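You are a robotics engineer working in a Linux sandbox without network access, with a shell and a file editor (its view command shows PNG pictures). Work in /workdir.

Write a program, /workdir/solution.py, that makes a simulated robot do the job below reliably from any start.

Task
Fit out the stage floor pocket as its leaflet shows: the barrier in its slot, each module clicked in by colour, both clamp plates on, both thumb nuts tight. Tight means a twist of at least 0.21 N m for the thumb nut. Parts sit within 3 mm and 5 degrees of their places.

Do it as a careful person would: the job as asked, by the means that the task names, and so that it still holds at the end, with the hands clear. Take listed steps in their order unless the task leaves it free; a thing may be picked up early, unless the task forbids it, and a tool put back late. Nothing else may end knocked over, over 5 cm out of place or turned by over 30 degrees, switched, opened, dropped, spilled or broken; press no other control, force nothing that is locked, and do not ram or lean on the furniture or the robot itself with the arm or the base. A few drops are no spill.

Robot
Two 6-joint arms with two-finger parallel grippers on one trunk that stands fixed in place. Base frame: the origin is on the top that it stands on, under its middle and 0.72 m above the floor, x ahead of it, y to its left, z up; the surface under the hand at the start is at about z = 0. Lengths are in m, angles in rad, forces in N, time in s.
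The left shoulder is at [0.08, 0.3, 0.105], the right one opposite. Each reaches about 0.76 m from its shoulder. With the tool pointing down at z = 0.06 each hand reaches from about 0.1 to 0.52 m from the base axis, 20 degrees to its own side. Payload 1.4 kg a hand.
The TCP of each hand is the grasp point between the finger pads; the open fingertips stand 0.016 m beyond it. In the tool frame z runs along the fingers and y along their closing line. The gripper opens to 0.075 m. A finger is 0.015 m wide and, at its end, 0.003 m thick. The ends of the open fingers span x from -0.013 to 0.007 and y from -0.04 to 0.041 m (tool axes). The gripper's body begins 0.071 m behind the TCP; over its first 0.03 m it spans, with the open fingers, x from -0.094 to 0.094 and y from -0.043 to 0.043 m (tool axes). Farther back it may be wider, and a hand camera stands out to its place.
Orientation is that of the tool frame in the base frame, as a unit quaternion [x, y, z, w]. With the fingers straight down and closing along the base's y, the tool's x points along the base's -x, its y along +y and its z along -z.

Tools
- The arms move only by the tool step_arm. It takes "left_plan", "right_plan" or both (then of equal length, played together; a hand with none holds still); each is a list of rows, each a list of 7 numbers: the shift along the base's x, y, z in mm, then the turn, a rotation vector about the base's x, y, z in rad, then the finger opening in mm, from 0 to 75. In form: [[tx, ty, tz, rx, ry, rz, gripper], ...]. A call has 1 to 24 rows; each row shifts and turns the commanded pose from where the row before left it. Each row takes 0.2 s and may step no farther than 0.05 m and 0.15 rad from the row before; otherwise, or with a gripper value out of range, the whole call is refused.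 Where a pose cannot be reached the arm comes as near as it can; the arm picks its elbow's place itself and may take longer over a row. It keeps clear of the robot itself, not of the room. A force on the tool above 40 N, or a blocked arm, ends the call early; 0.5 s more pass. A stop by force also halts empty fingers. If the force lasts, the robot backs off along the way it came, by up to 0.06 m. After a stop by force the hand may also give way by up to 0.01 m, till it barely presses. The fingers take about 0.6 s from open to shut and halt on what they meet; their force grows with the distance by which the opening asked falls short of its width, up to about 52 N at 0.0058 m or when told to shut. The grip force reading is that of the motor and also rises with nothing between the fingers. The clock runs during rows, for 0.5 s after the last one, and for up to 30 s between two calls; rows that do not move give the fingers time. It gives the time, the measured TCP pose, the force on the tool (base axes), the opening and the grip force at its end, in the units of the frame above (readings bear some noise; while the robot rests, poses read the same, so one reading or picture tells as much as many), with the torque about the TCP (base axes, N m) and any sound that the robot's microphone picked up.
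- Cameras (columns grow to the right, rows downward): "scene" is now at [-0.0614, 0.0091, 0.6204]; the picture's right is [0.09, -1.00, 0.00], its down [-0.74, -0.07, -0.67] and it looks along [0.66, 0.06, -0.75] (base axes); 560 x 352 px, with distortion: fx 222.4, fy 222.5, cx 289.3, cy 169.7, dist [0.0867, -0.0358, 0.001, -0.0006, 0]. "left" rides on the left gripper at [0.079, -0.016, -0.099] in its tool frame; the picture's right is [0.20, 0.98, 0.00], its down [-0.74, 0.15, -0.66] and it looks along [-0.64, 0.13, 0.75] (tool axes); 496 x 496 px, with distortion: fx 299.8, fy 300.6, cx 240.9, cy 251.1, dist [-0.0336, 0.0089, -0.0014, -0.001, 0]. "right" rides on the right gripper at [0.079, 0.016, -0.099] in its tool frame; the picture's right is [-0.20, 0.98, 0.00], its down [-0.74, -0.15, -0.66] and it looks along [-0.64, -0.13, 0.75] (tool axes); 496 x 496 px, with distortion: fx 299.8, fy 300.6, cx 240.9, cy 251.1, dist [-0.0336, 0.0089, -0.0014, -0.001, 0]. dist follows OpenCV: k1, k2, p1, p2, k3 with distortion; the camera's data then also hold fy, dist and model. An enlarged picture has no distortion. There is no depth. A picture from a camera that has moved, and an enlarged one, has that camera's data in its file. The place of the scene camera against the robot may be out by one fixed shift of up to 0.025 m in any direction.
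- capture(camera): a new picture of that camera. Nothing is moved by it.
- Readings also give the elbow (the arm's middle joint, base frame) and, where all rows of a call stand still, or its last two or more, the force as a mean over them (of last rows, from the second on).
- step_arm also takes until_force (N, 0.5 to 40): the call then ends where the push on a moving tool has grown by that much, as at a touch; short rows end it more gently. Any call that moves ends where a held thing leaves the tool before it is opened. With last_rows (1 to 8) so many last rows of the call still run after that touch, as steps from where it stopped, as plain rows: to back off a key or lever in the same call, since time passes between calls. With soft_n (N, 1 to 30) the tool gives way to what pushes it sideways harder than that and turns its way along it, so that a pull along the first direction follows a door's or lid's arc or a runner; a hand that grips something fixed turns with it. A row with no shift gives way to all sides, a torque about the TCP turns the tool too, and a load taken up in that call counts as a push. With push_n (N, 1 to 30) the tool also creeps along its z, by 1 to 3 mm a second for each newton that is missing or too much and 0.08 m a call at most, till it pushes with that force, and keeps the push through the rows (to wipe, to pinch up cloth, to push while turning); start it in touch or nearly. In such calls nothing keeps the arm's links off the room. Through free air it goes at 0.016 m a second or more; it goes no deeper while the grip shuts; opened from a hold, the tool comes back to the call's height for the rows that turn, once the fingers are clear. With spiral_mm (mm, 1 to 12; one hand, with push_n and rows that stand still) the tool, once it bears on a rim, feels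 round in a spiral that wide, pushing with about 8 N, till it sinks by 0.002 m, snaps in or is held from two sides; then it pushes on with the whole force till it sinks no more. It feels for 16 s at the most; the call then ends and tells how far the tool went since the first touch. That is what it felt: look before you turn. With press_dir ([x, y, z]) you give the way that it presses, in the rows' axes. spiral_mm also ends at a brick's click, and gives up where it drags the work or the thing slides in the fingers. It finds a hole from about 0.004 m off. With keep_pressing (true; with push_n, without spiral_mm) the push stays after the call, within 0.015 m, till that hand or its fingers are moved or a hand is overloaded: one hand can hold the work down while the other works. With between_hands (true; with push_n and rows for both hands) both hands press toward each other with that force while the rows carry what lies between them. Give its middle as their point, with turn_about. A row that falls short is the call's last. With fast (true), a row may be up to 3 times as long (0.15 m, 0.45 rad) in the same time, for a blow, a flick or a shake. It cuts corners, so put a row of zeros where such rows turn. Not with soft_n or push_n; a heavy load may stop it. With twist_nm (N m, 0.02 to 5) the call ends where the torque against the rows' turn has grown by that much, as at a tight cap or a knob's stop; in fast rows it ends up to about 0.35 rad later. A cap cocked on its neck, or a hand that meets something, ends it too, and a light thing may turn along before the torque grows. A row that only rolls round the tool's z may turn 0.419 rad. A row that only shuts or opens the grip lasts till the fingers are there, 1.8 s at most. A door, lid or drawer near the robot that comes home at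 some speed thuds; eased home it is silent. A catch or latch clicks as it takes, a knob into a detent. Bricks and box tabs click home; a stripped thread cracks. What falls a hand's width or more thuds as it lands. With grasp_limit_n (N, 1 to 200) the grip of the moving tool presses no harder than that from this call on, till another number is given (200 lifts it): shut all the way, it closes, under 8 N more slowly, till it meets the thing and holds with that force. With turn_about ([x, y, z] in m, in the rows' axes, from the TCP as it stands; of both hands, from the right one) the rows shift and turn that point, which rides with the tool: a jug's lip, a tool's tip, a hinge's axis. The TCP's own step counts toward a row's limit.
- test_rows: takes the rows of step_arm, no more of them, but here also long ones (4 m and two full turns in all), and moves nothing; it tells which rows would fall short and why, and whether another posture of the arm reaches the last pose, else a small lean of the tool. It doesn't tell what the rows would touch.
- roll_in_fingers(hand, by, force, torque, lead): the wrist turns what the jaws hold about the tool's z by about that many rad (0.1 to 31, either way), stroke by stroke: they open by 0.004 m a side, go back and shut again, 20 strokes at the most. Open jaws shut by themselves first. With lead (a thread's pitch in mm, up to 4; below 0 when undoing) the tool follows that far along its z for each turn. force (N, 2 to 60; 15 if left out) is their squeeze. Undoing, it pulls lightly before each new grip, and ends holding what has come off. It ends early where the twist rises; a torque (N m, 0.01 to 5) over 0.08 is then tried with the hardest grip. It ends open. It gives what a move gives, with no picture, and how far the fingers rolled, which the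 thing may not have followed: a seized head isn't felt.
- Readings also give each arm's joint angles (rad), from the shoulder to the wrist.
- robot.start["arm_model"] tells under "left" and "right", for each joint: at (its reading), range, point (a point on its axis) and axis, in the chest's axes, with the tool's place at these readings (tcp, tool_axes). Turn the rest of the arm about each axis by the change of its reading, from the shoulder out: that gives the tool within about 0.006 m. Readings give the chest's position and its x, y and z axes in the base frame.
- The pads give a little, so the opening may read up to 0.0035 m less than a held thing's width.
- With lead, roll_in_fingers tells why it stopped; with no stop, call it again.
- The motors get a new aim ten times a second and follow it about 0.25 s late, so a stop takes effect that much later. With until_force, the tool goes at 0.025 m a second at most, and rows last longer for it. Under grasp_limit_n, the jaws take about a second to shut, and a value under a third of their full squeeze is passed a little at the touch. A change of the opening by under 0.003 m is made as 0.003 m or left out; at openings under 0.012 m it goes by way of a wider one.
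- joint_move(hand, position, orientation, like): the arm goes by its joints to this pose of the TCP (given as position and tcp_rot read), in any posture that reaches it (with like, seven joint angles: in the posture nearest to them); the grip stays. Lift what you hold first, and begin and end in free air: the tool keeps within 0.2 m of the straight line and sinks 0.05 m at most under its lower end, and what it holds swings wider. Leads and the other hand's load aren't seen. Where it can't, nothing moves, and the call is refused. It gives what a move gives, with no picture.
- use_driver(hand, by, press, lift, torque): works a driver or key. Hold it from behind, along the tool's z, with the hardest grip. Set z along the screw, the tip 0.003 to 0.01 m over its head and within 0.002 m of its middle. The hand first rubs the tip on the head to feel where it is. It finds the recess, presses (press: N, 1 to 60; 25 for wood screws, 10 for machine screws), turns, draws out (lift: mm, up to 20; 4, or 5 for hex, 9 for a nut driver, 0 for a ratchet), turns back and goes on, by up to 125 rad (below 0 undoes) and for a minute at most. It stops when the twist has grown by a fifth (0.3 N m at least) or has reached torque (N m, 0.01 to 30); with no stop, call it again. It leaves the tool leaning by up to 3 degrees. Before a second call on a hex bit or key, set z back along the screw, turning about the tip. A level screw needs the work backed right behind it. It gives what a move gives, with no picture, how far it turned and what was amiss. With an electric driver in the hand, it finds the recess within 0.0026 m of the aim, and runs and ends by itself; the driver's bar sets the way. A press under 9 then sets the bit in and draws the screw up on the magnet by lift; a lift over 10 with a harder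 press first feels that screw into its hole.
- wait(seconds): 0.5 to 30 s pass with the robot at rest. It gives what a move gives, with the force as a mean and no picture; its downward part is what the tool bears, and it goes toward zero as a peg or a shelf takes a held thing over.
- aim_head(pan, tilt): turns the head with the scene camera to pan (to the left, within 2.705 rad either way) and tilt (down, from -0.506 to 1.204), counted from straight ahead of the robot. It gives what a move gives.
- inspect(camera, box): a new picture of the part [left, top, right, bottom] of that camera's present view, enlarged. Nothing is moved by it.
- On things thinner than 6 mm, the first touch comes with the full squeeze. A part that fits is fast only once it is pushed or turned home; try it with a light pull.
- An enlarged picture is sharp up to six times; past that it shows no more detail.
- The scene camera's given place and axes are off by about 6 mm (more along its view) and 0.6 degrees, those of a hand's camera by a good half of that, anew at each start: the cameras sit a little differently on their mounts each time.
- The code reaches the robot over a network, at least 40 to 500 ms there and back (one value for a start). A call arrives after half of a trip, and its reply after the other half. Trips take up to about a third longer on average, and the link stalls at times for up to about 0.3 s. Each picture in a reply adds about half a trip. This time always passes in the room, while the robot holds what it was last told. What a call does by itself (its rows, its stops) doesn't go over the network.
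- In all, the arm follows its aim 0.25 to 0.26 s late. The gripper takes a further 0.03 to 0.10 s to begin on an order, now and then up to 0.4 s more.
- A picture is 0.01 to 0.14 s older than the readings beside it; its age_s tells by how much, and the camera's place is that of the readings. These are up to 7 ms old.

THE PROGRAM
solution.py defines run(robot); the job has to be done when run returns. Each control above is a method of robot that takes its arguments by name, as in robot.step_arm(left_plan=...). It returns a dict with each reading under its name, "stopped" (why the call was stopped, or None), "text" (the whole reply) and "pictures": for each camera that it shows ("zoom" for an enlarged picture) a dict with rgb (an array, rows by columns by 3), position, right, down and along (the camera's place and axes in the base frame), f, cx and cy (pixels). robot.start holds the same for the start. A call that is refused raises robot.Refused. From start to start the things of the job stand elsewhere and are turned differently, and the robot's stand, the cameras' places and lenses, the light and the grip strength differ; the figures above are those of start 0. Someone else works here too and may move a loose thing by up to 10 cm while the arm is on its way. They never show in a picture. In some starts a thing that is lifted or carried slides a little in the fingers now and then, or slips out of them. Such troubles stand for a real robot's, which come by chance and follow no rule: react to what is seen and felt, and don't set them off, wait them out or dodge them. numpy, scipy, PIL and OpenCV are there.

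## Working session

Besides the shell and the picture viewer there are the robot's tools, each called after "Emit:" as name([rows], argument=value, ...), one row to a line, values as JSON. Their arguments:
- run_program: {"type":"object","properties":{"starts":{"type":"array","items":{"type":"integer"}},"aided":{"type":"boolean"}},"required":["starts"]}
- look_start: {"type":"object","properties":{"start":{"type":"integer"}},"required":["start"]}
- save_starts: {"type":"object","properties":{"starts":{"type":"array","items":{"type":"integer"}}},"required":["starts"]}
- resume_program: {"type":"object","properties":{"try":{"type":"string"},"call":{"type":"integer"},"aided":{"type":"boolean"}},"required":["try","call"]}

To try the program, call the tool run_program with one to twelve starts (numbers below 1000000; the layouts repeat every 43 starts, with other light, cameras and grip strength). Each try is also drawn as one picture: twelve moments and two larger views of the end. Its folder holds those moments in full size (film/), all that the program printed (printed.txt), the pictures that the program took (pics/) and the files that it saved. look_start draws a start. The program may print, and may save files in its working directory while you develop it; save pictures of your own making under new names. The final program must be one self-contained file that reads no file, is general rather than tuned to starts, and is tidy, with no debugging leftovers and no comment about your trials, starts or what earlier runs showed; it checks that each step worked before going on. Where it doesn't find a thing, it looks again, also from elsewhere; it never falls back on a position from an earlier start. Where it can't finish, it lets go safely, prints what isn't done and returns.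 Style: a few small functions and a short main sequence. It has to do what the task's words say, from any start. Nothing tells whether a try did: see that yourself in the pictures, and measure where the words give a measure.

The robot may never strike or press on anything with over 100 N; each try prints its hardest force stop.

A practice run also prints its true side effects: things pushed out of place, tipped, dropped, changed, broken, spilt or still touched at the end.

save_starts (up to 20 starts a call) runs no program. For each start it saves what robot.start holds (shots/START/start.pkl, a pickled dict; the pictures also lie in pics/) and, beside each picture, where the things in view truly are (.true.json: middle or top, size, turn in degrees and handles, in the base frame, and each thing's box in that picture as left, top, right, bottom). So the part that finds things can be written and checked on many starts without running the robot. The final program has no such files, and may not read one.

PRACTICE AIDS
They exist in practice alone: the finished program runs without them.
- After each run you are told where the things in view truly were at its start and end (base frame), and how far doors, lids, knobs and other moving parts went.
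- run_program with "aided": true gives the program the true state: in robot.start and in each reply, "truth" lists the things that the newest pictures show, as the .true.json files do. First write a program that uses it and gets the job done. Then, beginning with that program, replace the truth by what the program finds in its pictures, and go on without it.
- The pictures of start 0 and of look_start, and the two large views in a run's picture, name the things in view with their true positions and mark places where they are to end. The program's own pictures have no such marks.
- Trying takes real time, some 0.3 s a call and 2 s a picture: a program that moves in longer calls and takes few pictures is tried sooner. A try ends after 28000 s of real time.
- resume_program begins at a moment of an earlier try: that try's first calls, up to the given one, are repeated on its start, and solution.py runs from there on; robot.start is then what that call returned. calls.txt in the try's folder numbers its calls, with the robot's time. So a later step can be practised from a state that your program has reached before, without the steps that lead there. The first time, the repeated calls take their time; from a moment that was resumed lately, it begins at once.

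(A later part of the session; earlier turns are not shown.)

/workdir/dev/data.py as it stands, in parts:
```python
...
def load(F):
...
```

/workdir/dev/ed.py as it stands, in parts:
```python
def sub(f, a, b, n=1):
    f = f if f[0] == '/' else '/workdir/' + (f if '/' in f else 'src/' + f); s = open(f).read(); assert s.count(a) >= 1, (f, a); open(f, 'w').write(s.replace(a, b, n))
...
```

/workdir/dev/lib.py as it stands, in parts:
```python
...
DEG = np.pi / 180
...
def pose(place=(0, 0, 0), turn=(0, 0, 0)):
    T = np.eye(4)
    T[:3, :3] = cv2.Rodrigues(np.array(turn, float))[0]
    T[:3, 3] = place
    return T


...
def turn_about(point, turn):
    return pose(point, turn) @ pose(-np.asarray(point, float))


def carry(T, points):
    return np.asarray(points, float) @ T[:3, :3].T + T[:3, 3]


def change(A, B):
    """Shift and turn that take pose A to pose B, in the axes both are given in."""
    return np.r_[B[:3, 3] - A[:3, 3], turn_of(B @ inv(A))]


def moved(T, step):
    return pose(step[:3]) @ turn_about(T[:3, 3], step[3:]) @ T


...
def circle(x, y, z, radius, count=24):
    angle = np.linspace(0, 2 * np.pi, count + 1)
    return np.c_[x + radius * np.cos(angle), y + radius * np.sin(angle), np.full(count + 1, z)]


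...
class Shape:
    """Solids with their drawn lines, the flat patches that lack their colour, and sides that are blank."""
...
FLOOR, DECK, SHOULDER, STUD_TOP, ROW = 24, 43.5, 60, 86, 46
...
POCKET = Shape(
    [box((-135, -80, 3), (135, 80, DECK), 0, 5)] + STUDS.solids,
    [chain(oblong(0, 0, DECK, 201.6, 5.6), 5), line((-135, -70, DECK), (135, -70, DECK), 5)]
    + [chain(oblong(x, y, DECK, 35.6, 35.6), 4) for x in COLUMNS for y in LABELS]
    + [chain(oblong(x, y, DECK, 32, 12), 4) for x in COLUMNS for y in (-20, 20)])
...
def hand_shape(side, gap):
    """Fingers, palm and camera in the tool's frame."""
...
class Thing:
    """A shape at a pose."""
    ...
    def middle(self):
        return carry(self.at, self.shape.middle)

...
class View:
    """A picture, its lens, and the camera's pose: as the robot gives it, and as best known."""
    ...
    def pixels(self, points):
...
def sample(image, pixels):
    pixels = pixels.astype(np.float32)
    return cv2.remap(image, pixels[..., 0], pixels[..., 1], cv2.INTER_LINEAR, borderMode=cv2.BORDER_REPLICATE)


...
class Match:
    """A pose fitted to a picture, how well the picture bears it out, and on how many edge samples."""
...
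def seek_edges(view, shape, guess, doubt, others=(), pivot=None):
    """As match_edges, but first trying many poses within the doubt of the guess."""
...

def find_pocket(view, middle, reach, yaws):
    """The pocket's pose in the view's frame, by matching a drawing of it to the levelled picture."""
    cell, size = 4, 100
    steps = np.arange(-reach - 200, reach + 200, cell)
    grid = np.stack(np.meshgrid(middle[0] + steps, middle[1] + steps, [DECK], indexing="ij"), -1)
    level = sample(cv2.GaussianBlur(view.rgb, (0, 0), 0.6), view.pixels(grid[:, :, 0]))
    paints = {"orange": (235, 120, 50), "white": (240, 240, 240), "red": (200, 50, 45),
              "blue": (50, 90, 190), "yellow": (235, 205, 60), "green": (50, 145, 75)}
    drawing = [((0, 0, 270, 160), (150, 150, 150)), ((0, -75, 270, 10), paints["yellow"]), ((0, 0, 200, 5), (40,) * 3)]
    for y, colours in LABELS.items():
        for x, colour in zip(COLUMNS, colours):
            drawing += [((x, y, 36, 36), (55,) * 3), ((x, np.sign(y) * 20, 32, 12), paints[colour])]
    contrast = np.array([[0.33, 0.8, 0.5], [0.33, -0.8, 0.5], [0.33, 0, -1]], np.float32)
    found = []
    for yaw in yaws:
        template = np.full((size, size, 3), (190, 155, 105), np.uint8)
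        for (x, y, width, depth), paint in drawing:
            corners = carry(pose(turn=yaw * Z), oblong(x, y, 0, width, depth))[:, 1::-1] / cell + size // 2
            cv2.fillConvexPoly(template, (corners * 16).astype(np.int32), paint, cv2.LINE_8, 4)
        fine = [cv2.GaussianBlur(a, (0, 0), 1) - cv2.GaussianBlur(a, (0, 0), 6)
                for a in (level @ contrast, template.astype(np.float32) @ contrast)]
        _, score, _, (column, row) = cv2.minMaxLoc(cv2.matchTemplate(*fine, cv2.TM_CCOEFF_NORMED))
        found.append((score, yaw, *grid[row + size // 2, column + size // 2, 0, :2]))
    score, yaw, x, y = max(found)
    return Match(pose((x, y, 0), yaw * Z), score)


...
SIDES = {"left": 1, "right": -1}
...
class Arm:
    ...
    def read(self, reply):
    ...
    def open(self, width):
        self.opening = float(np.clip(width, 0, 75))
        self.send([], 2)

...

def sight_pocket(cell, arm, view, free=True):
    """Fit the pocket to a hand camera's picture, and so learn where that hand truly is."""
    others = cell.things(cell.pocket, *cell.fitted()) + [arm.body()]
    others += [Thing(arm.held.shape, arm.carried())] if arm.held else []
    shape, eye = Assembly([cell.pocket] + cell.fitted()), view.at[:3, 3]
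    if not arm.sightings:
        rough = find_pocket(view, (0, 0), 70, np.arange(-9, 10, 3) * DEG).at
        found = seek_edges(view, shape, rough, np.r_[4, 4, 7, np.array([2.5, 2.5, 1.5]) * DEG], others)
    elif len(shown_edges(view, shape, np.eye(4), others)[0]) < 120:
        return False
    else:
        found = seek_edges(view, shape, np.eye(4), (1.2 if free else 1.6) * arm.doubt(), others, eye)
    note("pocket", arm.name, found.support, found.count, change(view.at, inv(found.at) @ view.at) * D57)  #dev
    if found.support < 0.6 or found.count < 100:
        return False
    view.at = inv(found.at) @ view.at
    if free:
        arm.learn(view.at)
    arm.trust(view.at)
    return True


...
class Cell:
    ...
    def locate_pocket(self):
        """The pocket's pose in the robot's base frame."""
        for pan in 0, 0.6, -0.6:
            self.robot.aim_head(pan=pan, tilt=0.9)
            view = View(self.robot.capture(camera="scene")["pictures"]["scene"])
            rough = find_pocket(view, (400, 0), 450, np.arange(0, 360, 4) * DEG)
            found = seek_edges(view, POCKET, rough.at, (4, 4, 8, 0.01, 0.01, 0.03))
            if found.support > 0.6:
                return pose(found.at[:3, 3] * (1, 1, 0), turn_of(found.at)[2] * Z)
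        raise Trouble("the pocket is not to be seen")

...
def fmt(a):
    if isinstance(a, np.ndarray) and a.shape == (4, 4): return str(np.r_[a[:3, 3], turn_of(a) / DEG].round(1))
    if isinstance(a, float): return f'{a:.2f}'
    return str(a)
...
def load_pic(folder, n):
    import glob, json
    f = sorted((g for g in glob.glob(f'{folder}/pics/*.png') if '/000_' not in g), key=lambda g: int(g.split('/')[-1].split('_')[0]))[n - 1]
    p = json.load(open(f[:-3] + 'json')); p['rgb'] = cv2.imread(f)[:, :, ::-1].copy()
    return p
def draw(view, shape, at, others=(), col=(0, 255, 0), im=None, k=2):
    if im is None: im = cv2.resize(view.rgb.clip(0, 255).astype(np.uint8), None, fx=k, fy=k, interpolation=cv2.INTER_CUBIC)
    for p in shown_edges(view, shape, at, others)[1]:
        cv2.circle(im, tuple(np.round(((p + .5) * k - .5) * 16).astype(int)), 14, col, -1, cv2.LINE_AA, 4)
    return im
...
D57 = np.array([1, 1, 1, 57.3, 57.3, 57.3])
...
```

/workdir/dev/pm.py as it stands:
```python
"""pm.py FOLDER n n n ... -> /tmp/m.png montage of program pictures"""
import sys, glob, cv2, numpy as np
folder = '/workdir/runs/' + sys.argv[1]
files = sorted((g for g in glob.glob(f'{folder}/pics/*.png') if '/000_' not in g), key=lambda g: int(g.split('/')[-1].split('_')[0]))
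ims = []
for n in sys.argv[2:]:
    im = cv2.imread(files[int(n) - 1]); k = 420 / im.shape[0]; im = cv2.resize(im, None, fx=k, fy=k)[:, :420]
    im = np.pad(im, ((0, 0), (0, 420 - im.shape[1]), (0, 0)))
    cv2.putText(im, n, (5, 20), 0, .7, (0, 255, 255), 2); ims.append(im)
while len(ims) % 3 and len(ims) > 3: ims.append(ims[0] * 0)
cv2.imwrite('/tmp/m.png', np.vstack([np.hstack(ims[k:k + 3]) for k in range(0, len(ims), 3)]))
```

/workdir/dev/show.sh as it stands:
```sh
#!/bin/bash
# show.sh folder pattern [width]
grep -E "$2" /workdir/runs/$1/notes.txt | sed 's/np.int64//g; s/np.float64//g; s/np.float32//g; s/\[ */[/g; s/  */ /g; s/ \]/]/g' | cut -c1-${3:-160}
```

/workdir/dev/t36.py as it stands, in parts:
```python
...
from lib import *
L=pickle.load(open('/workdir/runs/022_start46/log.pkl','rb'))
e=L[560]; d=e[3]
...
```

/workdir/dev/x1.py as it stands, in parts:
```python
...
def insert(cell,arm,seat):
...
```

```bash
cd /workdir; cat src/i_fit.py src/j_main.py; cat build.py
```

```text
# ---------------------------------------------------------------- fitting

TWIST = 0.45  # N m on the thumb nuts, about twice what counts as tight
CREEP = 1.2  # how far the hand creeps toward its arm's foot as it sinks the last bit
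THREAD = 2200  # degrees from the start of a stud's thread down to the plate


def sight(cell, arm, free=True):
    """Look how the held part stands to the pocket; free tells that it touches nothing."""
    view, part = arm.capture(), arm.held
    seen = sight_pocket(cell, arm, view, free)
    if free:
        check_grasp(arm, view)
    if part.relief < 1:
        found = seek_wider(cell.close_up(), part.shape, arm.carried(), (3, 0.05, 4, 0.001, 0.04, 0.0005),
                           cell.things() + cell.robot_body(), arm.tool()[:3, 3])
        note("from head", found.support, found.count, change(arm.carried(), found.at) * D57)  #dev
        if found.support > 0.5:
            arm.grasp = inv(arm.tool()) @ found.at
    part.at = arm.carried()  #dev
    note("sight", arm.carried(), "true", true_of(cell, part))  #dev
    return seen


def hover(cell, arm, mouth):
    """Bring the held part just above that pose."""
    cell.travel(arm, arm.reach(raised(mouth, 25) @ inv(arm.grasp)))
    if not sight(cell, arm):
        raise Trouble("the pocket is not where it was seen")
    q = arm.solve(mouth @ inv(arm.grasp))
    if (q < LOW - 0.1).any() or (q > HIGH + 0.025).any():
        raise Trouble(f"the {arm.held} lies too far askew in the fingers")
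    arm.bring(raised(mouth, 9))
    sight(cell, arm)


def feel_in(cell, arm, mouth, across=X + Y, depth=8):
    """Sink the held part below the pose in which it meets the rim; if it rests on that, nudge it or land it anew."""
    tip, allowance = arm.held.tip, CREEP * unit(mouth[:3, 3] - arm.foot()) * across
    hover(cell, arm, mouth)
    for count in range(7):
        aim = np.clip(0.5 * (count - 1), 0, 1.6) * np.array([np.sin(2.4 * count), np.cos(2.4 * count), 0]) * across
        arm.bring(*(pose(aim + allowance + height * Z) @ mouth for height in (6, -depth)), step=3, push=-2 * Z)
        for nudges in range(3):
            sight(cell, arm, free=False)
            miss = carry(arm.carried(), tip) - carry(mouth, tip)
            note("putt", count, nudges, miss, aim, allowance)  #dev
            if miss[2] < -depth / 2 and norm(miss * across) < 4.5:
                return
            if nudges == 0:
                allowance = np.clip(allowance + (aim - miss) * across / 2, -2, 2)
            if nudges == 2 or norm(miss * across) > 7 or abs(miss[2]) > 4:
                break
            wanted = unit((aim - miss) * across)
            arm.bring(pose(aim + 1.5 * wanted + (min(miss[2], 0) - 2) * Z) @ mouth, step=0.8,
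                      push=(3.2 + nudges) * wanted - 2.5 * Z)
            arm.bring(raised(arm.carried(), 1 - depth), step=3, push=-3.5 * Z)
        back_out(arm, mouth[2, 3] + 10)
        sight(cell, arm)
    raise Jam(f"the {arm.held} does not go in")


def is_seated(cell, view, part, seat):
    """Whether the picture shows the part within a few millimetres of its seat."""
    others = cell.things(part) + cell.robot_body()
    tries = [seek_edges(view, part.shape, seat, doubt, others)
             for doubt in ((0.7, 0.7, 0.5, 0.002, 0.002, 0.004), (1.5, 1.5 * part.relief, 5, 0.01, 0.03, 0.005))]
    found = tries[int(tries[1].support > tries[0].support + 0.08)]
    note("seated", part, tries[0].support, tries[1].support, found.count, change(seat, found.at) * D57, apart(seat, found.at, part.shape))  #dev
    return found.support > 0.5 and apart(seat, found.at, part.shape) < 4


def fit_barrier(cell, arm, seat):
    """One corner into the slot, along to its end, and then the rest of the edge."""
    part, rim = arm.held, DECK - FLOOR
    along = np.sign((seat @ inv(arm.grasp))[0, 3]) * X
    corner = 100 * along + FLOOR * Z
    part.tip = carry(inv(seat), corner)
    tilted = turn_about(corner, 6 * DEG * np.cross(Z, along)) @ seat
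    for _ in range(3):
        with contextlib.suppress(Jam):
            feel_in(cell, arm, pose(rim * Z - 9 * along) @ tilted, Y)
            arm.bring(pose(along + (rim - 8) * Z) @ tilted, step=2, push=4 * along - Z)
            arm.bring(raised(seat, rim - 8), step=2, push=3 * along - 3 * Z)
            arm.bring(raised(seat, -2), step=3, push=-6 * Z)
            sight(cell, arm, free=False)
            if apart(seat, arm.carried(), part.shape) < 8:
                break
        back_out(arm, seat[2, 3] + rim + 20)
    else:
        raise Trouble(f"the {part} does not go in")
    let_go(arm, 14)
    return is_seated(cell, cell.close_up(), part, seat)


def back_out(arm, height):
    arm.relax()
    arm.bring(raised(arm.carried(), max(height - arm.carried()[2, 3], 5)), step=4)


def click(arm, tool):
    """Press ever harder toward that pose of the tool, until a click is heard."""
    for force in 12, 19, 26, 33:
        if "snap" not in arm.heard:
            arm.go(tool, step=1, push=-force * Z, rests=2)
            note("pressed", force, arm.force, change(tool, arm.tool()) * D57)  #dev
    arm.relax()
    return "snap" in arm.heard


def fit_module(cell, arm, seat):
    """Into its socket and home with the grip; failing that, home with the fingertips."""
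    part, arm.heard = arm.held, ""
    feel_in(cell, arm, raised(seat, DECK - FLOOR))
    arm.bring(raised(seat, 2), step=3, push=-4 * Z)
    tool = seat @ inv(arm.grasp)
    clicked = click(arm, raised(tool, -1))
    let_go(arm, 10)
    if not clicked:
        tool = pose(carry(seat, 46 * Z) - carry(tool, 16 * Z)) @ tool
        arm.open(0)
        arm.go(raised(tool, 18))
        sight_pocket(cell, arm, arm.capture())
        arm.go(raised(tool, 2), step=3)
        clicked = click(arm, raised(tool, -1))
        arm.go(raised(tool, 45))
        arm.open(75)
    return clicked or seen_seated(cell, arm, part, seat)


def seen_seated(cell, arm, part, seat):
    view = arm.capture()
    sight_pocket(cell, arm, view)
    return is_seated(cell, view, part, seat)


def fit_plate(cell, arm, seat):
    """Over the stud, then swivelled until its holes drop over the modules."""
    part, swivel = arm.held, 0
    feel_in(cell, arm, raised(seat, STUD_TOP - SHOULDER))
    for count in range(8):
        aim = turn_about(seat[:3, 3], swivel * Z) @ seat
        arm.bring(raised(aim, 9), raised(aim, -2), step=2.5, push=-3 * Z)
        sight(cell, arm, free=False)
        miss = change(seat, arm.carried())
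        if miss[2] < 4.5:
            let_go(arm, 10)
            return seen_seated(cell, arm, part, seat)
        swivel = -np.sign(miss[5]) * (1 + 0.3 * count) * DEG
    raise Trouble(f"the {part} does not drop over the modules")


def fit_nut(cell, arm, seat):
    """Onto the stud, then round and round until it is tight."""
    nut = arm.held
    feel_in(cell, arm, raised(seat, STUD_TOP - seat[2, 3]))
    arm.bring(raised(seat, 6), step=3, push=-3 * Z)
    let_go(arm, 18)
    nut.at, turned = raised(seat, 8), 0
    checkpoint(cell, "onstud")  #dev
    for _ in range(6):
        with contextlib.suppress(Trouble):
            arm, stroke = plan_stroke(cell, nut)
            arm.shunned.append(stroke[-1])
            for angle, tight in screw(cell, arm, nut, stroke):
                turned += angle
                if tight or turned > 2 * THREAD:
                    break
            note("screwed", turned, tight)  #dev
            let_go(arm, 18)
            if tight and turned > 0.7 * THREAD:
                return True
        note("TROUBLE with nut", turned)  #dev
        recover(cell)
        if turned > 2 * THREAD or not is_on_stud(cell, nut):
            return False
    raise Impasse(f"the {nut} jams on its stud")


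def is_on_stud(cell, nut):
    """Whether the head camera shows the nut on its stud, wherever the pocket now stands."""
    at = nut.at
    cell.park(*cell.arms)
    cell.follow_pocket()
    view, nut.at = cell.close_up(), at
    note("on stud", match_outline(view, view.votes(nut.colour), NUT, at, 10).support)  #dev
    return match_outline(view, view.votes(nut.colour), NUT, at, 10).support > 0.5


def plan_stroke(cell, nut):
    """The arm that can best turn the nut, without stretching far, and its tool's poses through one stroke."""
    others, level = obstacles(cell, nut, nut.at), nut.at @ pose(-nut.at[2, 3] * Z)
    strokes = [(arm, abs(pitch) / 5 + 900 / sweep + 2 * arm.is_parked(),
                np.array([level @ grip((0, 0, 75.5), first - angle, pitch) for angle in np.arange(0, sweep + 1, 7.5)]))
               for arm in cell.arms for sweep in (180, 120, 60) for first in range(0, 360, 60)
               for pitch in either_way(0, 8, 16, 24, 32)]
    costs = [cost + strain(arm, stroke).max() + 60 * max(0.95 - arm.solve(stroke)[:, 2].min(), 0)
             for arm, cost, stroke in strokes]
    for k in np.argsort(costs)[:np.isfinite(costs).sum()]:
        arm, _, stroke = strokes[k]
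        if all(clearance(arm, arm.solve(tool), others, 48, 5) > 2 for tool in stroke[::2]):
            note("stroke", arm.name, costs[k], len(stroke), stroke[0][2, 2])  #dev
            return arm, stroke
    raise Trouble(f"no hand can turn the {nut}")


def screw(cell, arm, nut, stroke):
    """Turn the nut stroke by stroke; yields for each how far it went, and whether the nut now holds the twist."""
    arm.opening, stalled = 48, False
    cell.travel(arm, arm.reach(raised(stroke[0], 30)))
    if not sight_pocket(cell, arm, arm.capture()):
        raise Trouble("the pocket is not where it was seen")
    for count in itertools.count():
        arm.settle(stroke[0])
        arm.relax()
        arm.open(0)
        if abs(arm.gap - 29) > 4:
            raise Trouble(f"the fingers missed the {nut}")
        start = arm.tool()
        free = arm.go(*stroke[1:], step=30, rests=0, twist_nm=TWIST, push=-3 * Z * (count % 6 == 0))
        angle = (10 - change(start, arm.tool())[5] / DEG) % 360 - 10
        twisted = "torque grew" in str(arm.reply["stopped"])
        note("turn", count, angle, twisted, arm.gap, (change(stroke[0], start) * D57)[[0, 1, 2, 5]].round(1), (change(stroke[-1], arm.tool()) * D57)[:3].round(1), arm.moment[2], arm.force.round())  #dev
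        nut.at = turn_about(nut.at[:3, 3], -angle * DEG * Z) @ raised(nut.at, -min(angle / 288, nut.at[2, 3] - 67))
        yield angle, stalled and twisted and angle < 20
        stalled = twisted
        if norm(change(stroke[-1], arm.tool())[:2]) > 12 and free or not (free or twisted):
            raise Trouble("the hand was put off its stroke")
        arm.relax()
        arm.open(48)
        arm.go(*stroke[max(int(angle / 7.5), 1) - 1::-1], step=30, rests=0)
# ---------------------------------------------------------------- the job

STEPS = ([("red barrier", (0, 0, FLOOR), fit_barrier)]
         + [(f"{colour} module", (x, y, FLOOR), fit_module) for y in LABELS for x, colour in zip(COLUMNS, LABELS[y])]
         + [("dark plate", (0, y, SHOULDER), fit_plate) for y in LABELS]
         + [("purple nut", (0, y, SHOULDER + 7), fit_nut) for y in LABELS])


def advance(cell, name, place, fit):
    """Take the part to its seat and fit it, or else to where it gets another grip; tells whether it is fitted."""
    part = cell.find(name, pose(place))
    try:
        arm, goal = pick(cell, part, [pose(place, 2 * np.pi * k / part.turns * Z) for k in range(part.turns)])
    except NoGrip:
        if any(arm.held for arm in cell.arms):
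            raise
        draw_out(cell, part)
        return False
    cell.attempt = arm, goal @ inv(arm.grasp)
    if goal[2, 3] > STUD_TOP:
        hold_out(cell, arm, goal)
    elif not over_pocket(goal):
        lay_down(cell, arm, goal)
    elif fit(cell, arm, goal):
        part.at = part.seat = goal
        note("DONE", part, true_of(cell, part))  #dev
    else:
        part.lose(carry(goal, part.shape.middle))
        raise Trouble(f"the {name} is not in its seat")
    return part.seat is not None


def install(cell, name, place, fit):
    """Carry out one step of the leaflet; after trouble begin anew, by another grip if there is one."""
    troubles = 0
    for arm in cell.arms:
        arm.shunned = []
    for _ in range(32):
        cell.attempt = None
        try:
            if advance(cell, name, place, fit):
                return
        except Trouble as trouble:
            note("TROUBLE", trouble)  #dev
            print(f"Trying again: {trouble}.")
            if cell.attempt:
                cell.attempt[0].shunned.append(cell.attempt[1])
            recover(cell)
            troubles += 1
            if troubles > STATE.get("patience", 8): break  #dev
            if troubles % 3 == 2:
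                with contextlib.suppress(Trouble):
                    cell.survey()
    raise Impasse(f"the {name} could not be fitted")


def run(robot):
    cell, left = None, list(STEPS)
    try:
        cell = Cell(robot)
        for arm in cell.arms:
            arm.find_mount()
        cell.survey()
        for arm in cell.arms:
            cell.calibrate(arm)
        for part in cell.parts:
            if part.at is None:
                cell.search(part)
        while left:
            checkpoint(cell, str(len(STEPS) - len(left)))  #dev
            install(cell, *left[0])
            del left[0]
        print("The pocket is fitted out.")
    except (Trouble, Impasse, robot.Refused) as trouble:
        print(f"Stopped: {trouble}. Not fitted: {', '.join(name for name, *_ in left)}.")
    if cell:
        with contextlib.suppress(Trouble, robot.Refused):
            recover(cell)
            cell.park(*cell.arms)
import sys,glob,re
arg=sys.argv[1] if len(sys.argv)>1 else None
text='\n\n'.join(open(f).read().strip('\n')+'\n' for f in sorted(glob.glob('/workdir/src/*.py')))
if arg=='final':
    text=''.join(l for l in text.splitlines(True) if not l.rstrip().endswith('#dev'))
else:
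    text+='\n\n'+open('/workdir/dev/hooks.py').read()
    open('/workdir/dev/lib.py','w').write(text)
    if arg=='lib': sys.exit()
    if arg: text+='\n\n'+open(arg).read()
open('/workdir/solution.py','w').write(text)
```

```bash
cd /workdir; dev/show.sh 025_start87 "pocket|mount|route" 220 | head -40; ls runs/025_start87 runs/025_start87/pics | head -60; cat dev/hooks.py; python3 dev/pm.py 025_start87 17 18 19 20 21
```

```text
3 p2 1s mount left 1.0 [1.13 0.14 -1.33 -0. 0. -0.]
4 p3 1s mount right 1.0 [3.63 2.25 -6.29 -0. 0. -0.]
5 p3 1s route left 20 900 0
8 p3 13s route right 20 900 0
22 p13 22s route left 20 900 0
25 p14 50s pocket left 0.9151721 600 [5.91 -4.67 -7.92 4.35 0.07 -0.59]
26 p14 50s route left 20 900 0
28 p15 55s pocket left 0.9580636 778 [-0.39 -0.04 -0.5 0.08 0.03 -0.2]
29 p15 55s route left 20 900 0
32 p16 64s pocket left 0.88548887 653 [-2.1 0.44 -0.09 0.06 0.22 0.05]
33 p16 64s route left 20 900 0
36 p16 73s route right 20 900 0
39 p17 83s pocket right 0.4911687 730 [46.77 33.58 6.65 -7.03 -3.01 3.39]
40 p17 83s route right 20 900 0
42 p18 89s pocket right 0.50456667 761 [43.42 28.58 3.98 -6.46 -2.95 3.43]
43 p18 89s route right 20 900 0
46 p19 97s pocket right 0.40293124 630 [47.4 8.35 -14.5 -0.37 -1.71 -0.4]
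47 p19 97s route right 20 900 0
49 p20 104s pocket right 0.46142104 761 [49.7 37.03 24.22 -9.12 -2.04 4.16]
50 p20 104s route right 20 900 0
52 p21 109s pocket right 0.5084558 611 [53.69 33.84 -5.15 -5.39 -2.59 3.09]
56 p21 115s route right 20 900 0
runs/025_start87:
calls.txt
film
film.png
log.pkl
notes.txt
pics
printed.txt
solution.py

runs/025_start87/pics:
000_left.json
000_left.png
000_right.json
000_right.png
000_scene.json
000_scene.png
002_scene.json
002_scene.png
003_left.json
003_left.png
004_right.json
004_right.png
014_scene.json
014_scene.png
015_zoom.json
015_zoom.png
016_zoom.json
016_zoom.png
017_zoom.json
017_zoom.png
018_zoom.json
018_zoom.png
019_zoom.json
019_zoom.png
020_zoom.json
020_zoom.png
021_zoom.json
021_zoom.png
022_zoom.json
022_zoom.png
023_zoom.json
023_zoom.png
029_left.json
029_left.png
033_left.json
033_left.png
038_left.json
038_left.png
047_right.json
047_right.png
051_right.json
051_right.png
057_right.json
057_right.png
061_right.json
061_right.png
064_right.json
064_right.png
import os, pickle, time, traceback
np.set_printoptions(precision=2, suppress=True, linewidth=170)
LOG = []
TXT = []
STATE = {'t': 0.0, 'n': 0, 'pic': 0}
def fmt(a):
    if isinstance(a, np.ndarray) and a.shape == (4, 4): return str(np.r_[a[:3, 3], turn_of(a) / DEG].round(1))
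    if isinstance(a, float): return f'{a:.2f}'
    return str(a)
def note(tag, *a):
    if tag == 'call':
        arm, start, aim, n, options = a
        r = arm.reply
        LOG.append(('call', arm.name, start.copy(), np.array(aim), arm.q.copy(), n, options, r['text'], r.get('truth')))
        odd = [l for l in r['text'].split('\n') if not l.startswith(('time', 'left_', 'right_', 'chest', 'head', 'left joints', 'right joints', 'heard: snap', 'truth', 'stops so far'))]
        if odd or r['stopped']: note('reply', arm.name, r['stopped'], odd)
    elif tag == 'view':
        arm, reply = a
        LOG.append(('view', arm.name, STATE['pic'], dict(q=arm.q.copy(), lead=arm.lead.copy(), gap=arm.gap, tool=arm.tool(), mount=arm.mount, base=arm.base, grasp=arm.grasp), reply.get('truth')))
    elif tag == 'data':
        LOG.append(('data', STATE['pic']) + a)
    else:
        TXT.append(f"{STATE['n']:d} p{STATE['pic']:d} {STATE['t']:.0f}s {tag} " + ' '.join(fmt(x) for x in a))
        with open('notes.txt', 'a') as f: f.write(TXT[-1] + '\n')
class Counted:
    def __init__(self, robot): self.r = robot; self.start = robot.start; self.Refused = robot.Refused
    def __getattr__(self, name):
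        def call(**kw):
            r = getattr(self.r, name)(**kw)
            STATE['n'] += 1; STATE['pic'] += name in ('capture', 'inspect'); STATE['t'] = r.get('time', STATE['t']); STATE['truth'] = r.get('truth') or STATE.get('truth')
            return r
        return call
def logged(f):
    def run(robot):
        try: f(Counted(robot))
        except SystemExit: pass
        except Exception: print(traceback.format_exc()[-900:])
        finally:
            pickle.dump(LOG, open('log.pkl', 'wb')); import resource; print('cpu', round(time.process_time()), 'MB', resource.getrusage(0).ru_maxrss // 1000)
    return run
def load_pic(folder, n):
    import glob, json
    f = sorted((g for g in glob.glob(f'{folder}/pics/*.png') if '/000_' not in g), key=lambda g: int(g.split('/')[-1].split('_')[0]))[n - 1]
    p = json.load(open(f[:-3] + 'json')); p['rgb'] = cv2.imread(f)[:, :, ::-1].copy()
    return p
def draw(view, shape, at, others=(), col=(0, 255, 0), im=None, k=2):
    if im is None: im = cv2.resize(view.rgb.clip(0, 255).astype(np.uint8), None, fx=k, fy=k, interpolation=cv2.INTER_CUBIC)
    for p in shown_edges(view, shape, at, others)[1]:
        cv2.circle(im, tuple(np.round(((p + .5) * k - .5) * 16).astype(int)), 14, col, -1, cv2.LINE_AA, 4)
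    return im
if 'run' in globals(): run = logged(run)
D57 = np.array([1, 1, 1, 57.3, 57.3, 57.3])
def checkpoint(cell, name, **extra):
    small = lambda v: dict(v.__dict__, rgb=v.rgb.astype(np.uint8))
    S = dict(base=cell.base, leaflet=cell.leaflet and cell.leaflet.at, head_doubt=cell.head_doubt, table=np.packbits(cell.table),
             parts=[(p.at, p.seat, p.under and p.under.at, p.tip) for p in cell.parts], fell=[p.fell for p in cell.parts], whole=small(cell.whole), extra=extra,
             arms=[dict({k: v for k, v in a.__dict__.items() if k not in ('robot', 'reply')}, held=a.held and cell.parts.index(a.held)) for a in cell.arms])
    if STATE.get('ov') is not cell.overview:
        STATE['ov'] = cell.overview; STATE['ovf'] = f'ov_{name}.pkl'; pickle.dump(small(cell.overview), open(STATE['ovf'], 'wb'))
    S['overview'] = os.path.abspath(STATE['ovf'])
    pickle.dump(S, open(f'cp_{name}.pkl', 'wb')); note('CHECKPOINT', name)
def restore(robot, path):
    S = pickle.load(open(path, 'rb')); keep = Cell.locate_pocket, Arm.__init__
    Cell.locate_pocket = lambda s: inv(S['base']); Arm.__init__ = lambda s, r, n, b: setattr(s, 'robot', r)
    cell = Cell(robot); Cell.locate_pocket, Arm.__init__ = keep
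    cell.leaflet = Thing(LEAFLET, S['leaflet']); cell.head_doubt = S['head_doubt']
    for p, (at, seat, under, tip) in zip(cell.parts, S['parts']): p.at, p.seat, p.under, p.tip = at, seat, None if under is None else Thing(p.stand, under), tip
    for p, fell in zip(cell.parts, S.get('fell', [])): p.fell = fell
    cell.extra = S.get('extra')
    def big(d):
        v = View.__new__(View); v.__dict__.update(d); v.rgb = v.rgb.astype(np.float32); return v
    cell.overview, cell.whole = big(pickle.load(open(S['overview'], 'rb'))), big(S['whole'])
    h, w = cell.overview.rgb.shape[:2]; cell.table = np.unpackbits(S['table'])[:h * w].reshape(h, w) > 0
    for a, d in zip(cell.arms, S['arms']):
        a.shunned = []; a.__dict__.update(d); a.held = None if d['held'] is None else cell.parts[d['held']]
    return cell
def true_of(cell, part):
    """nearest true thing: middle in the pocket frame, yaw, tilt"""
    T = STATE.get('truth') or []
    P = [t for t in T if t['name'] == 'floor pocket']
    if P: STATE['P'] = pose((P[0]['centre'][0] * 1000, P[0]['centre'][1] * 1000, 0), P[0]['yaw'] * DEG * Z)
    W = inv(STATE['P']) if 'P' in STATE else cell.base
    word = type(part).__name__.lower()
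    C = [(carry(W, np.array(t['centre']) * 1000), t) for t in T if word in t['name'] and (word != 'module' or part.colour in t['name'])]
    if not C: return None
    c, t = min(C, key=lambda e: norm(e[0] - part.middle()))
    return np.r_[c, (t['yaw'] + turn_of(W)[2] / DEG + 45) % 90 - 45, t['tilt']].round(1)
```

View /tmp/m.png

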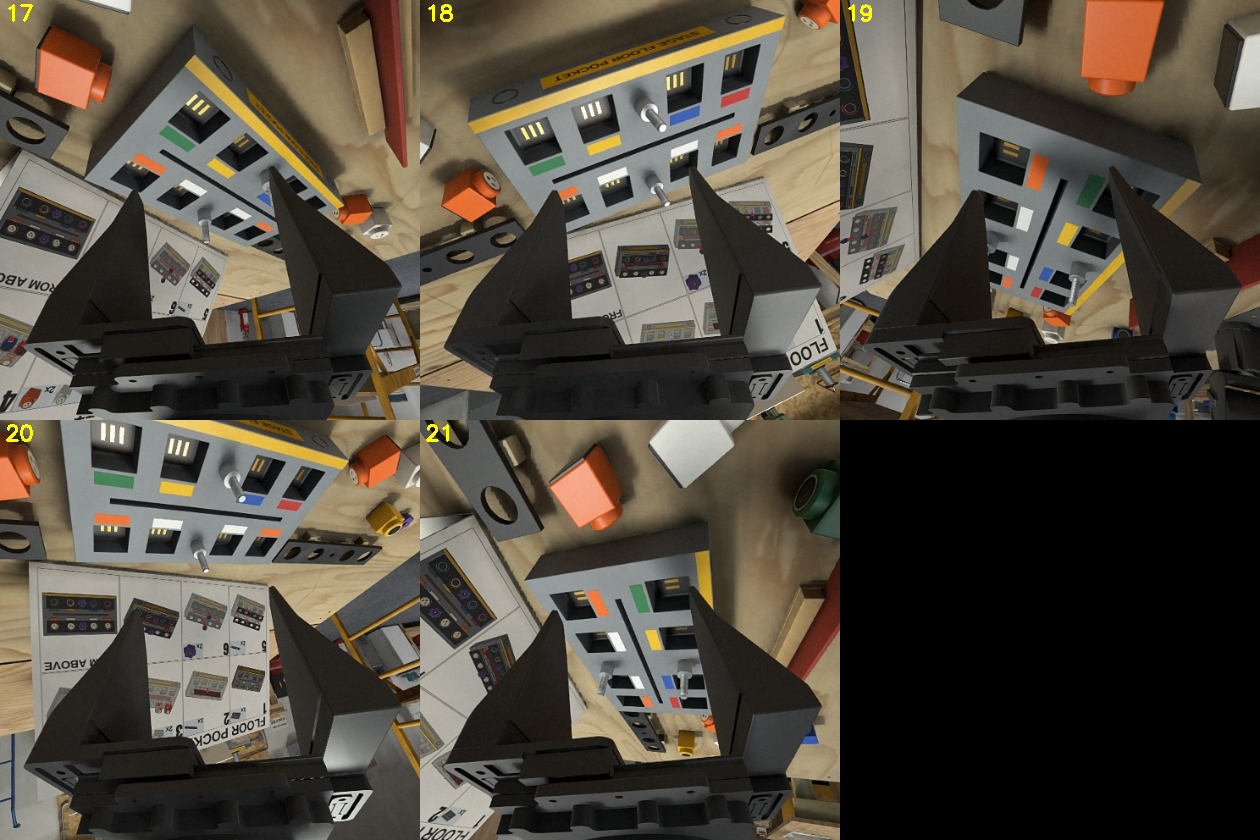

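```bash
cd /workdir; python3 build.py lib; cat > dev/t41.py <<'EOF'
import sys; sys.path.insert(0,'/workdir/dev')
from lib import *
import time
F='/workdir/runs/025_start87'
L=pickle.load(open(F+'/log.pkl','rb'))
ims=[]
for e in L:
    if e[0]=='view' and e[2]>=17:
        d=e[3]; v=View(load_pic(F,e[2])); v.at=d['tool']@d['mount']
        body=Thing(Shape(hand_shape(SIDES[e[1]], round(d['gap'])).solids[:-1]), d['tool'])
        t=time.time()
        r=find_pocket(v,(0,0),70,np.arange(-9,10,3)*DEG)
        r2=find_pocket(v,(0,0),110,np.arange(-15,16,3)*DEG)
        print(e[2],'rough',round(r.support,2),fmt(r.at),round(r2.support,2),fmt(r2.at))
        f=seek_edges(v,POCKET,r2.at,np.r_[4,4,7,np.array([2.5,2.5,1.5])*DEG],[body])
        for k in range(3):
            print('   ',round(f.support,2),f.count,change(v.at,inv(f.at)@v.at)*D57, round(time.time()-t,1))
            f=seek_edges(v,POCKET,f.at,np.r_[5,5,10,np.array([3,3,1.5])*DEG],[body])
        ims.append(draw(v,POCKET,f.at,[body],k=1))
cv2.imwrite('/tmp/m.png',np.vstack([np.hstack(ims[:3]),np.hstack(ims[3:]+ims[:1])])[:,:,::-1])
EOF
python3 dev/t41.py
```

```text
17 rough 0.28 [-50.  10.   0.   0.   0.   0.] 0.28 [-50.  10.   0.   0.   0.   0.]
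    0.51 736 [40.92 23.22 35.92 -8.95 -5.75  1.43] 0.4
    0.57 740 [ 30.09  45.2   23.72 -12.13  -4.7    2.09] 0.7
    0.91 738 [16.98 19.28 -3.72 -2.42 -5.51  1.35] 1.0
18 rough 0.25 [-42.  18.   0.   0.   0.  -6.] 0.25 [-42.  18.   0.   0.   0.  -6.]
    0.49 765 [41.41 26.63  4.91 -6.17 -3.48  3.2 ] 0.3
    0.94 753 [ 17.99  18.21 -15.51  -2.24  -5.72   1.19] 0.6
    0.94 753 [ 17.98  18.2  -15.51  -2.24  -5.72   1.19] 0.9
19 rough 0.26 [-50. -14.   0.   0.   0.   6.] 0.26 [-50. -14.   0.   0.   0.   6.]
    0.33 636 [46.49  6.59 -3.66 -0.12 -3.56 -0.59] 0.4
    0.54 618 [ 33.62  14.78 -14.59  -1.04  -3.07   1.31] 0.7
    0.96 628 [10.46 20.76 -7.61 -3.08 -5.41  1.71] 1.1
20 rough 0.24 [-50.  14.   0.   0.   0.   0.] 0.24 [-50.  14.   0.   0.   0.   0.]
    0.43 759 [51.11 32.79 19.93 -8.01 -1.62  4.33] 0.4
    0.58 737 [25.75 44.05 12.6  -9.66 -4.84  1.69] 0.7
    0.97 707 [ 20.92  17.93 -15.47  -1.86  -5.81   0.99] 1.0
21 rough 0.25 [-58.  14.   0.   0.   0.  -6.] 0.25 [-58.  14.   0.   0.   0.  -6.]
    0.5 619 [55.97 35.93 -0.79 -6.4  -2.55  3.27] 0.4
    0.95 637 [15.3  22.31 -2.39 -2.91 -5.53  1.24] 0.7
    0.96 637 [15.23 22.3  -2.6  -2.89 -5.5   1.23] 1.0
```

```bash
cd /workdir; nproc; cat runs/02[2-5]_*/notes.txt | grep " pocket " | awk '{s=$6; b=int(s*20)/20; h[b]++} END{for(k in h) print k,h[k]}' | sort -n; echo; for f in runs/02[0-5]_*; do grep -m1 " pocket left" $f/notes.txt | cut -d' ' -f5- ; grep -m1 " pocket right" $f/notes.txt| cut -d' ' -f5-; done | sed 's/[][]//g' | awk '{t=sqrt($7^2+$8^2); printf "%.2f shift %.0f tilt %.1f yaw %.1f\n",$2,sqrt($4^2+$5^2+$6^2),t,$9}' | sort -k5 -n -r | head -20
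```

```text
2
0 2
0.1 3
0.15 2
0.2 3
0.25 2
0.3 1
0.35 1
0.4 2
0.45 2
0.5 5
0.55 6
0.6 20
0.65 55
0.7 178
0.75 364
0.8 514
0.85 415
0.9 265
0.95 96

0.49 shift 58 tilt 7.6 yaw 3.4
0.56 shift 54 tilt 7.5 yaw 0.9
0.96 shift 36 tilt 6.3 yaw -0.0
0.59 shift 36 tilt 6.1 yaw 1.4
0.96 shift 13 tilt 4.7 yaw -0.2
0.96 shift 21 tilt 4.5 yaw -1.2
0.92 shift 11 tilt 4.4 yaw -0.6
0.98 shift 16 tilt 4.3 yaw -0.8
0.95 shift 14 tilt 4.3 yaw -1.3
0.87 shift 10 tilt 4.3 yaw 0.1
0.97 shift 18 tilt 4.0 yaw -1.6
0.96 shift 9 tilt 4.0 yaw -1.6
0.97 shift 16 tilt 3.9 yaw -2.5
0.96 shift 12 tilt 3.7 yaw -1.6
0.86 shift 26 tilt 3.7 yaw -3.2
0.87 shift 3 tilt 3.6 yaw -0.8
0.96 shift 6 tilt 3.4 yaw -1.9
0.90 shift 12 tilt 3.3 yaw -2.5
0.89 shift 26 tilt 3.3 yaw 0.4
0.96 shift 10 tilt 3.2 yaw -1.1
```

```bash
cd /workdir; ls src dev | head -80; git -C /workdir status 2>/dev/null | head -3
```

```text
dev:
bak
calls.sh
colours.pkl
core0.py
data.py
drops.py
ed.py
fric.py
hooks.py
kin0.py
lg.py
lib.py
lint.py
n1.py
n2.py
ovc.py
pm.py
putts.py
r.py
rect.py
resume.sh
show.sh
slips.py
solution_022.py
survey.py
t1.py
t10.py
t11.py
t12.py
t13.py
t14.py
t15.py
t16.py
t17.py
t18.py
t19.py
t2.py
t20.py
t21.py
t22.py
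t23.py
t24.py
t25.py
t26.py
t27.py
t3.py
t30.py
t31.py
t32.py
t33.py
t34.py
t35.py
t36.py
t37.py
t38.py
t39.py
t4.py
t40.py
t41.py
t5.py
t6.py
t7.py
t8.py
t9.py
x1.py
x2.py
x3.py
x4.py
x5.py

src:
a_geometry.py
b_parts.py
c_vision.py
d_arm.py
e_way.py
f_find.py
g_cell.py
g_plan.py
```

```bash
cd /workdir; cat > dev/t42.py <<'EOF'
import sys,glob; sys.path.insert(0,'/workdir/dev')
from lib import *
import time
def first(view, shape, others, mode):
    doubt=np.r_[5,5,10,np.array([3,3,1.5])*DEG]
    if mode==0:
        return seek_edges(view, shape, find_pocket(view,(0,0),70,np.arange(-9,10,3)*DEG).at, np.r_[4,4,7,np.array([2.5,2.5,1.5])*DEG], others)
    found=best=Match(find_pocket(view,(0,0),100,np.arange(-12,13,3)*DEG).at)
    for _ in range(6):
        if best.support<0.8:
            found=seek_edges(view,shape,found.at,doubt,others); best=max(best,found)
    return best
rng=np.random.default_rng(1)
res=[]
for F in sorted(glob.glob('/workdir/runs/025_*'))+sorted(glob.glob('/workdir/runs/022_*'))[:6]:
    L=pickle.load(open(F+'/log.pkl','rb')); seen=set()
    views=[e for e in L if e[0]=='view'][2:]
    for e in views:
        if e[1] in seen: continue
        seen.add(e[1])
        d=e[3]; v=View(load_pic(F,e[2])); v.at=d['tool']@d['mount']
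        body=lambda: Thing(Shape(hand_shape(SIDES[e[1]], round(d['gap'])).solids[:-1]), v.at@inv(d['mount']))
        f=first(v,POCKET,[body()],1)
        if f.support<0.8: print(F,e[1],'base',f.support); continue
        true=inv(f.at)@v.at
        for k in range(2):
            a=rng.uniform(0,6.28); tilt=rng.uniform(5,9)
            v.at=moved(true,np.r_[rng.normal(size=3)*14,tilt*DEG*np.cos(a),tilt*DEG*np.sin(a),rng.normal()*2.5*DEG])
            row=[tilt]
            for mode in (0,1):
                g=first(v,POCKET,[body()],mode); err=norm(change(true,inv(g.at)@v.at)[:3]); row+=[g.support,err]
            res.append(row)
R=np.array(res)
print(len(R),'old ok',((R[:,1]>0.6)&(R[:,2]<3)).mean(),'old wrong',((R[:,1]>0.6)&(R[:,2]>3)).sum(),'new ok',((R[:,3]>0.6)&(R[:,4]<3)).mean(),'wrong',((R[:,3]>0.6)&(R[:,4]>3)).sum())
print(R[R[:,4]>3]); print(R[(R[:,1]>0.6)&(R[:,2]>3)])
EOF
timeout 560 python3 dev/t42.py
```

```text
72 old ok 0.6666666666666666 old wrong 3 new ok 0.9027777777777778 wrong 2
[[  7.9    0.39  66.74   0.4   64.76]
 [  6.84   0.27  79.67   0.32 147.34]
 [  7.73   0.44  56.74   0.62  66.88]
 [  6.59   0.39  56.34   0.44  53.15]
 [  7.53   0.4   49.87   0.44 100.05]
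 [  7.58   0.37  60.59   0.63 106.19]
 [  8.87   0.36  65.92   0.44  48.99]]
[[ 6.64  0.7  17.43  0.96  0.03]
 [ 6.03  0.8   3.78  0.86  0.03]
 [ 7.45  0.77  4.4   0.83  0.18]]
```

```bash
cd /workdir; cp -r src dev/bak/src025; cat > /tmp/e1.py <<'EOF'
import sys; sys.path.insert(0,'/workdir/dev')
from ed import *
sub('c_vision','''def find_pocket(view, middle, reach, yaws):
    """The pocket's pose in the view's frame, by matching a drawing of it to the levelled picture."""
    cell, size = 4, 100
    steps = np.arange(-reach - 200, reach + 200, cell)
    grid = np.stack(np.meshgrid(middle[0] + steps, middle[1] + steps, [DECK], indexing="ij"), -1)
    level = sample(cv2.GaussianBlur(view.rgb, (0, 0), 0.6), view.pixels(grid[:, :, 0]))
''','''def find_pocket(view, guess, reach, yaws):
    """The pocket's pose within reach of the guess, by matching a drawing of it to the levelled picture."""
    cell, size = 4, 100
    steps = np.arange(-reach - 200, reach + 200, cell)
    grid = np.stack(np.meshgrid(steps, steps, [DECK], indexing="ij"), -1)
    level = sample(cv2.GaussianBlur(view.rgb, (0, 0), 0.6), view.pixels(carry(guess, grid[:, :, 0])))
''')
sub('c_vision','return Match(pose((x, y, 0), yaw * Z), score)','return Match(guess @ pose((x, y, 0), yaw * Z), score)')
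sub('g_cell','find_pocket(view, (400, 0), 450,','find_pocket(view, pose(400 * X), 450,')
sub('f_find','''        rough = find_pocket(view, (0, 0), 70, np.arange(-9, 10, 3) * DEG).at
        found = seek_edges(view, shape, rough, np.r_[4, 4, 7, np.array([2.5, 2.5, 1.5]) * DEG], others)
''','''        found = first_sight(view, shape, others)
''')
sub('f_find','''def sight_pocket(cell''','''def first_sight(view, shape, others):
    """The pocket as it seems to stand to a hand camera whose arm may still be several degrees out."""
    tilts, best = [0 * Z] + list(circle(0, 0, 0, 6 * DEG, 6)[1:]), Match(None)
    tries = [find_pocket(view, turn_about(view.at[:3, 3], tilt), 80, np.arange(-12, 13, 3) * DEG) for tilt in tilts]
    for found in sorted(tries, reverse=True):
        for _ in range(2):
            found = seek_edges(view, shape, found.at, np.r_[4, 4, 9, np.array([2.5, 2.5, 1.5]) * DEG], others)
        best = max(best, found)
        if best.support > 0.85:
            break
    return best


def sight_pocket(cell''')
EOF
cat dev/ed.py; python3 /tmp/e1.py; python3 build.py lib
python3 - <<'EOF'
s=open('/workdir/dev/t42.py').read()
a=s.index("def first("); b=s.index("rng=")
s=s[:a]+"def first(view,shape,others,mode): return first_sight(view,shape,others)\n"+s[b:]
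s=s.replace("for mode in (0,1):\n                g=first(v,POCKET,[body()],mode); err=norm(change(true,inv(g.at)@v.at)[:3]); row+=[g.support,err]","t=time.time(); g=first(v,POCKET,[body()],1); err=norm(change(true,inv(g.at)@v.at)[:3]); row+=[time.time()-t,0,g.support,err]")
s=s.replace("print(R[R[:,4]>3]); print(R[(R[:,1]>0.6)&(R[:,2]>3)])","print(R[R[:,4]>1]); print(R[:,1].mean(),R[:,1].max())")
open('/workdir/dev/t42.py','w').write(s)
EOF
timeout 560 python3 dev/t42.py
```

```text
def sub(f, a, b, n=1):
    f = f if f[0] == '/' else '/workdir/' + (f if '/' in f else 'src/' + f); s = open(f).read(); assert s.count(a) >= 1, (f, a); open(f, 'w').write(s.replace(a, b, n))
def span(f, a, b, new):
    """replace from the start of a up to the start of b (None = end)"""
    f = f if f[0] == '/' else '/workdir/' + (f if '/' in f else 'src/' + f); s = open(f).read(); i = s.index(a); j = len(s) if b is None else s.index(b, i + 1)
    open(f, 'w').write(s[:i] + new + s[j:])Traceback (most recent call last):
  File "/tmp/e1.py", line 3, in <module>
    sub('c_vision','''def find_pocket(view, middle, reach, yaws):
    ~~~^^^^^^^^^^^^^^^^^^^^^^^^^^^^^^^^^^^^^^^^^^^^^^^^^^^^^^^^^^
        """The pocket's pose in the view's frame, by matching a drawing of it to the levelled picture."""
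        ^^^^^^^^^^^^^^^^^^^^^^^^^^^^^^^^^^^^^^^^^^^^^^^^^^^^^^^^^^^^^^^^^^^^^^^^^^^^^^^^^^^^^^^^^^^^^^^^^
    ...<9 lines>...
        level = sample(cv2.GaussianBlur(view.rgb, (0, 0), 0.6), view.pixels(carry(guess, grid[:, :, 0])))
        ^^^^^^^^^^^^^^^^^^^^^^^^^^^^^^^^^^^^^^^^^^^^^^^^^^^^^^^^^^^^^^^^^^^^^^^^^^^^^^^^^^^^^^^^^^^^^^^^^
    ''')
    ^^^^
  File "/workdir/dev/ed.py", line 2, in sub
    f = f if f[0] == '/' else '/workdir/' + (f if '/' in f else 'src/' + f); s = open(f).read(); assert s.count(a) >= 1, (f, a); open(f, 'w').write(s.replace(a, b, n))
                                                                                 ~~~~^^^
FileNotFoundError: [Errno 2] No such file or directory: '/workdir/src/c_vision'
Traceback (most recent call last):
  File "/workdir/dev/t42.py", line 15, in <module>
    f=first(v,POCKET,[body()],1)
  File "/workdir/dev/t42.py", line 4, in first
    def first(view,shape,others,mode): return first_sight(view,shape,others)
                                              ^^^^^^^^^^^
NameError: name 'first_sight' is not defined
```

```bash
cd /workdir; python3 - <<'EOF'
s=open('/workdir/dev/ed.py').read()
s=s.replace("else 'src/' + f);","else 'src/' + f.removesuffix('.py') + '.py');")
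open('/workdir/dev/ed.py','w').write(s)
EOF
python3 /tmp/e1.py; python3 build.py lib; timeout 560 python3 dev/t42.py
```

```text
72 old ok 1.0 old wrong 0 new ok 0.9861111111111112 wrong 1
[[ 7.91  3.57  0.    0.63 61.2 ]]
0.9964333242840238 3.9897730350494385
```

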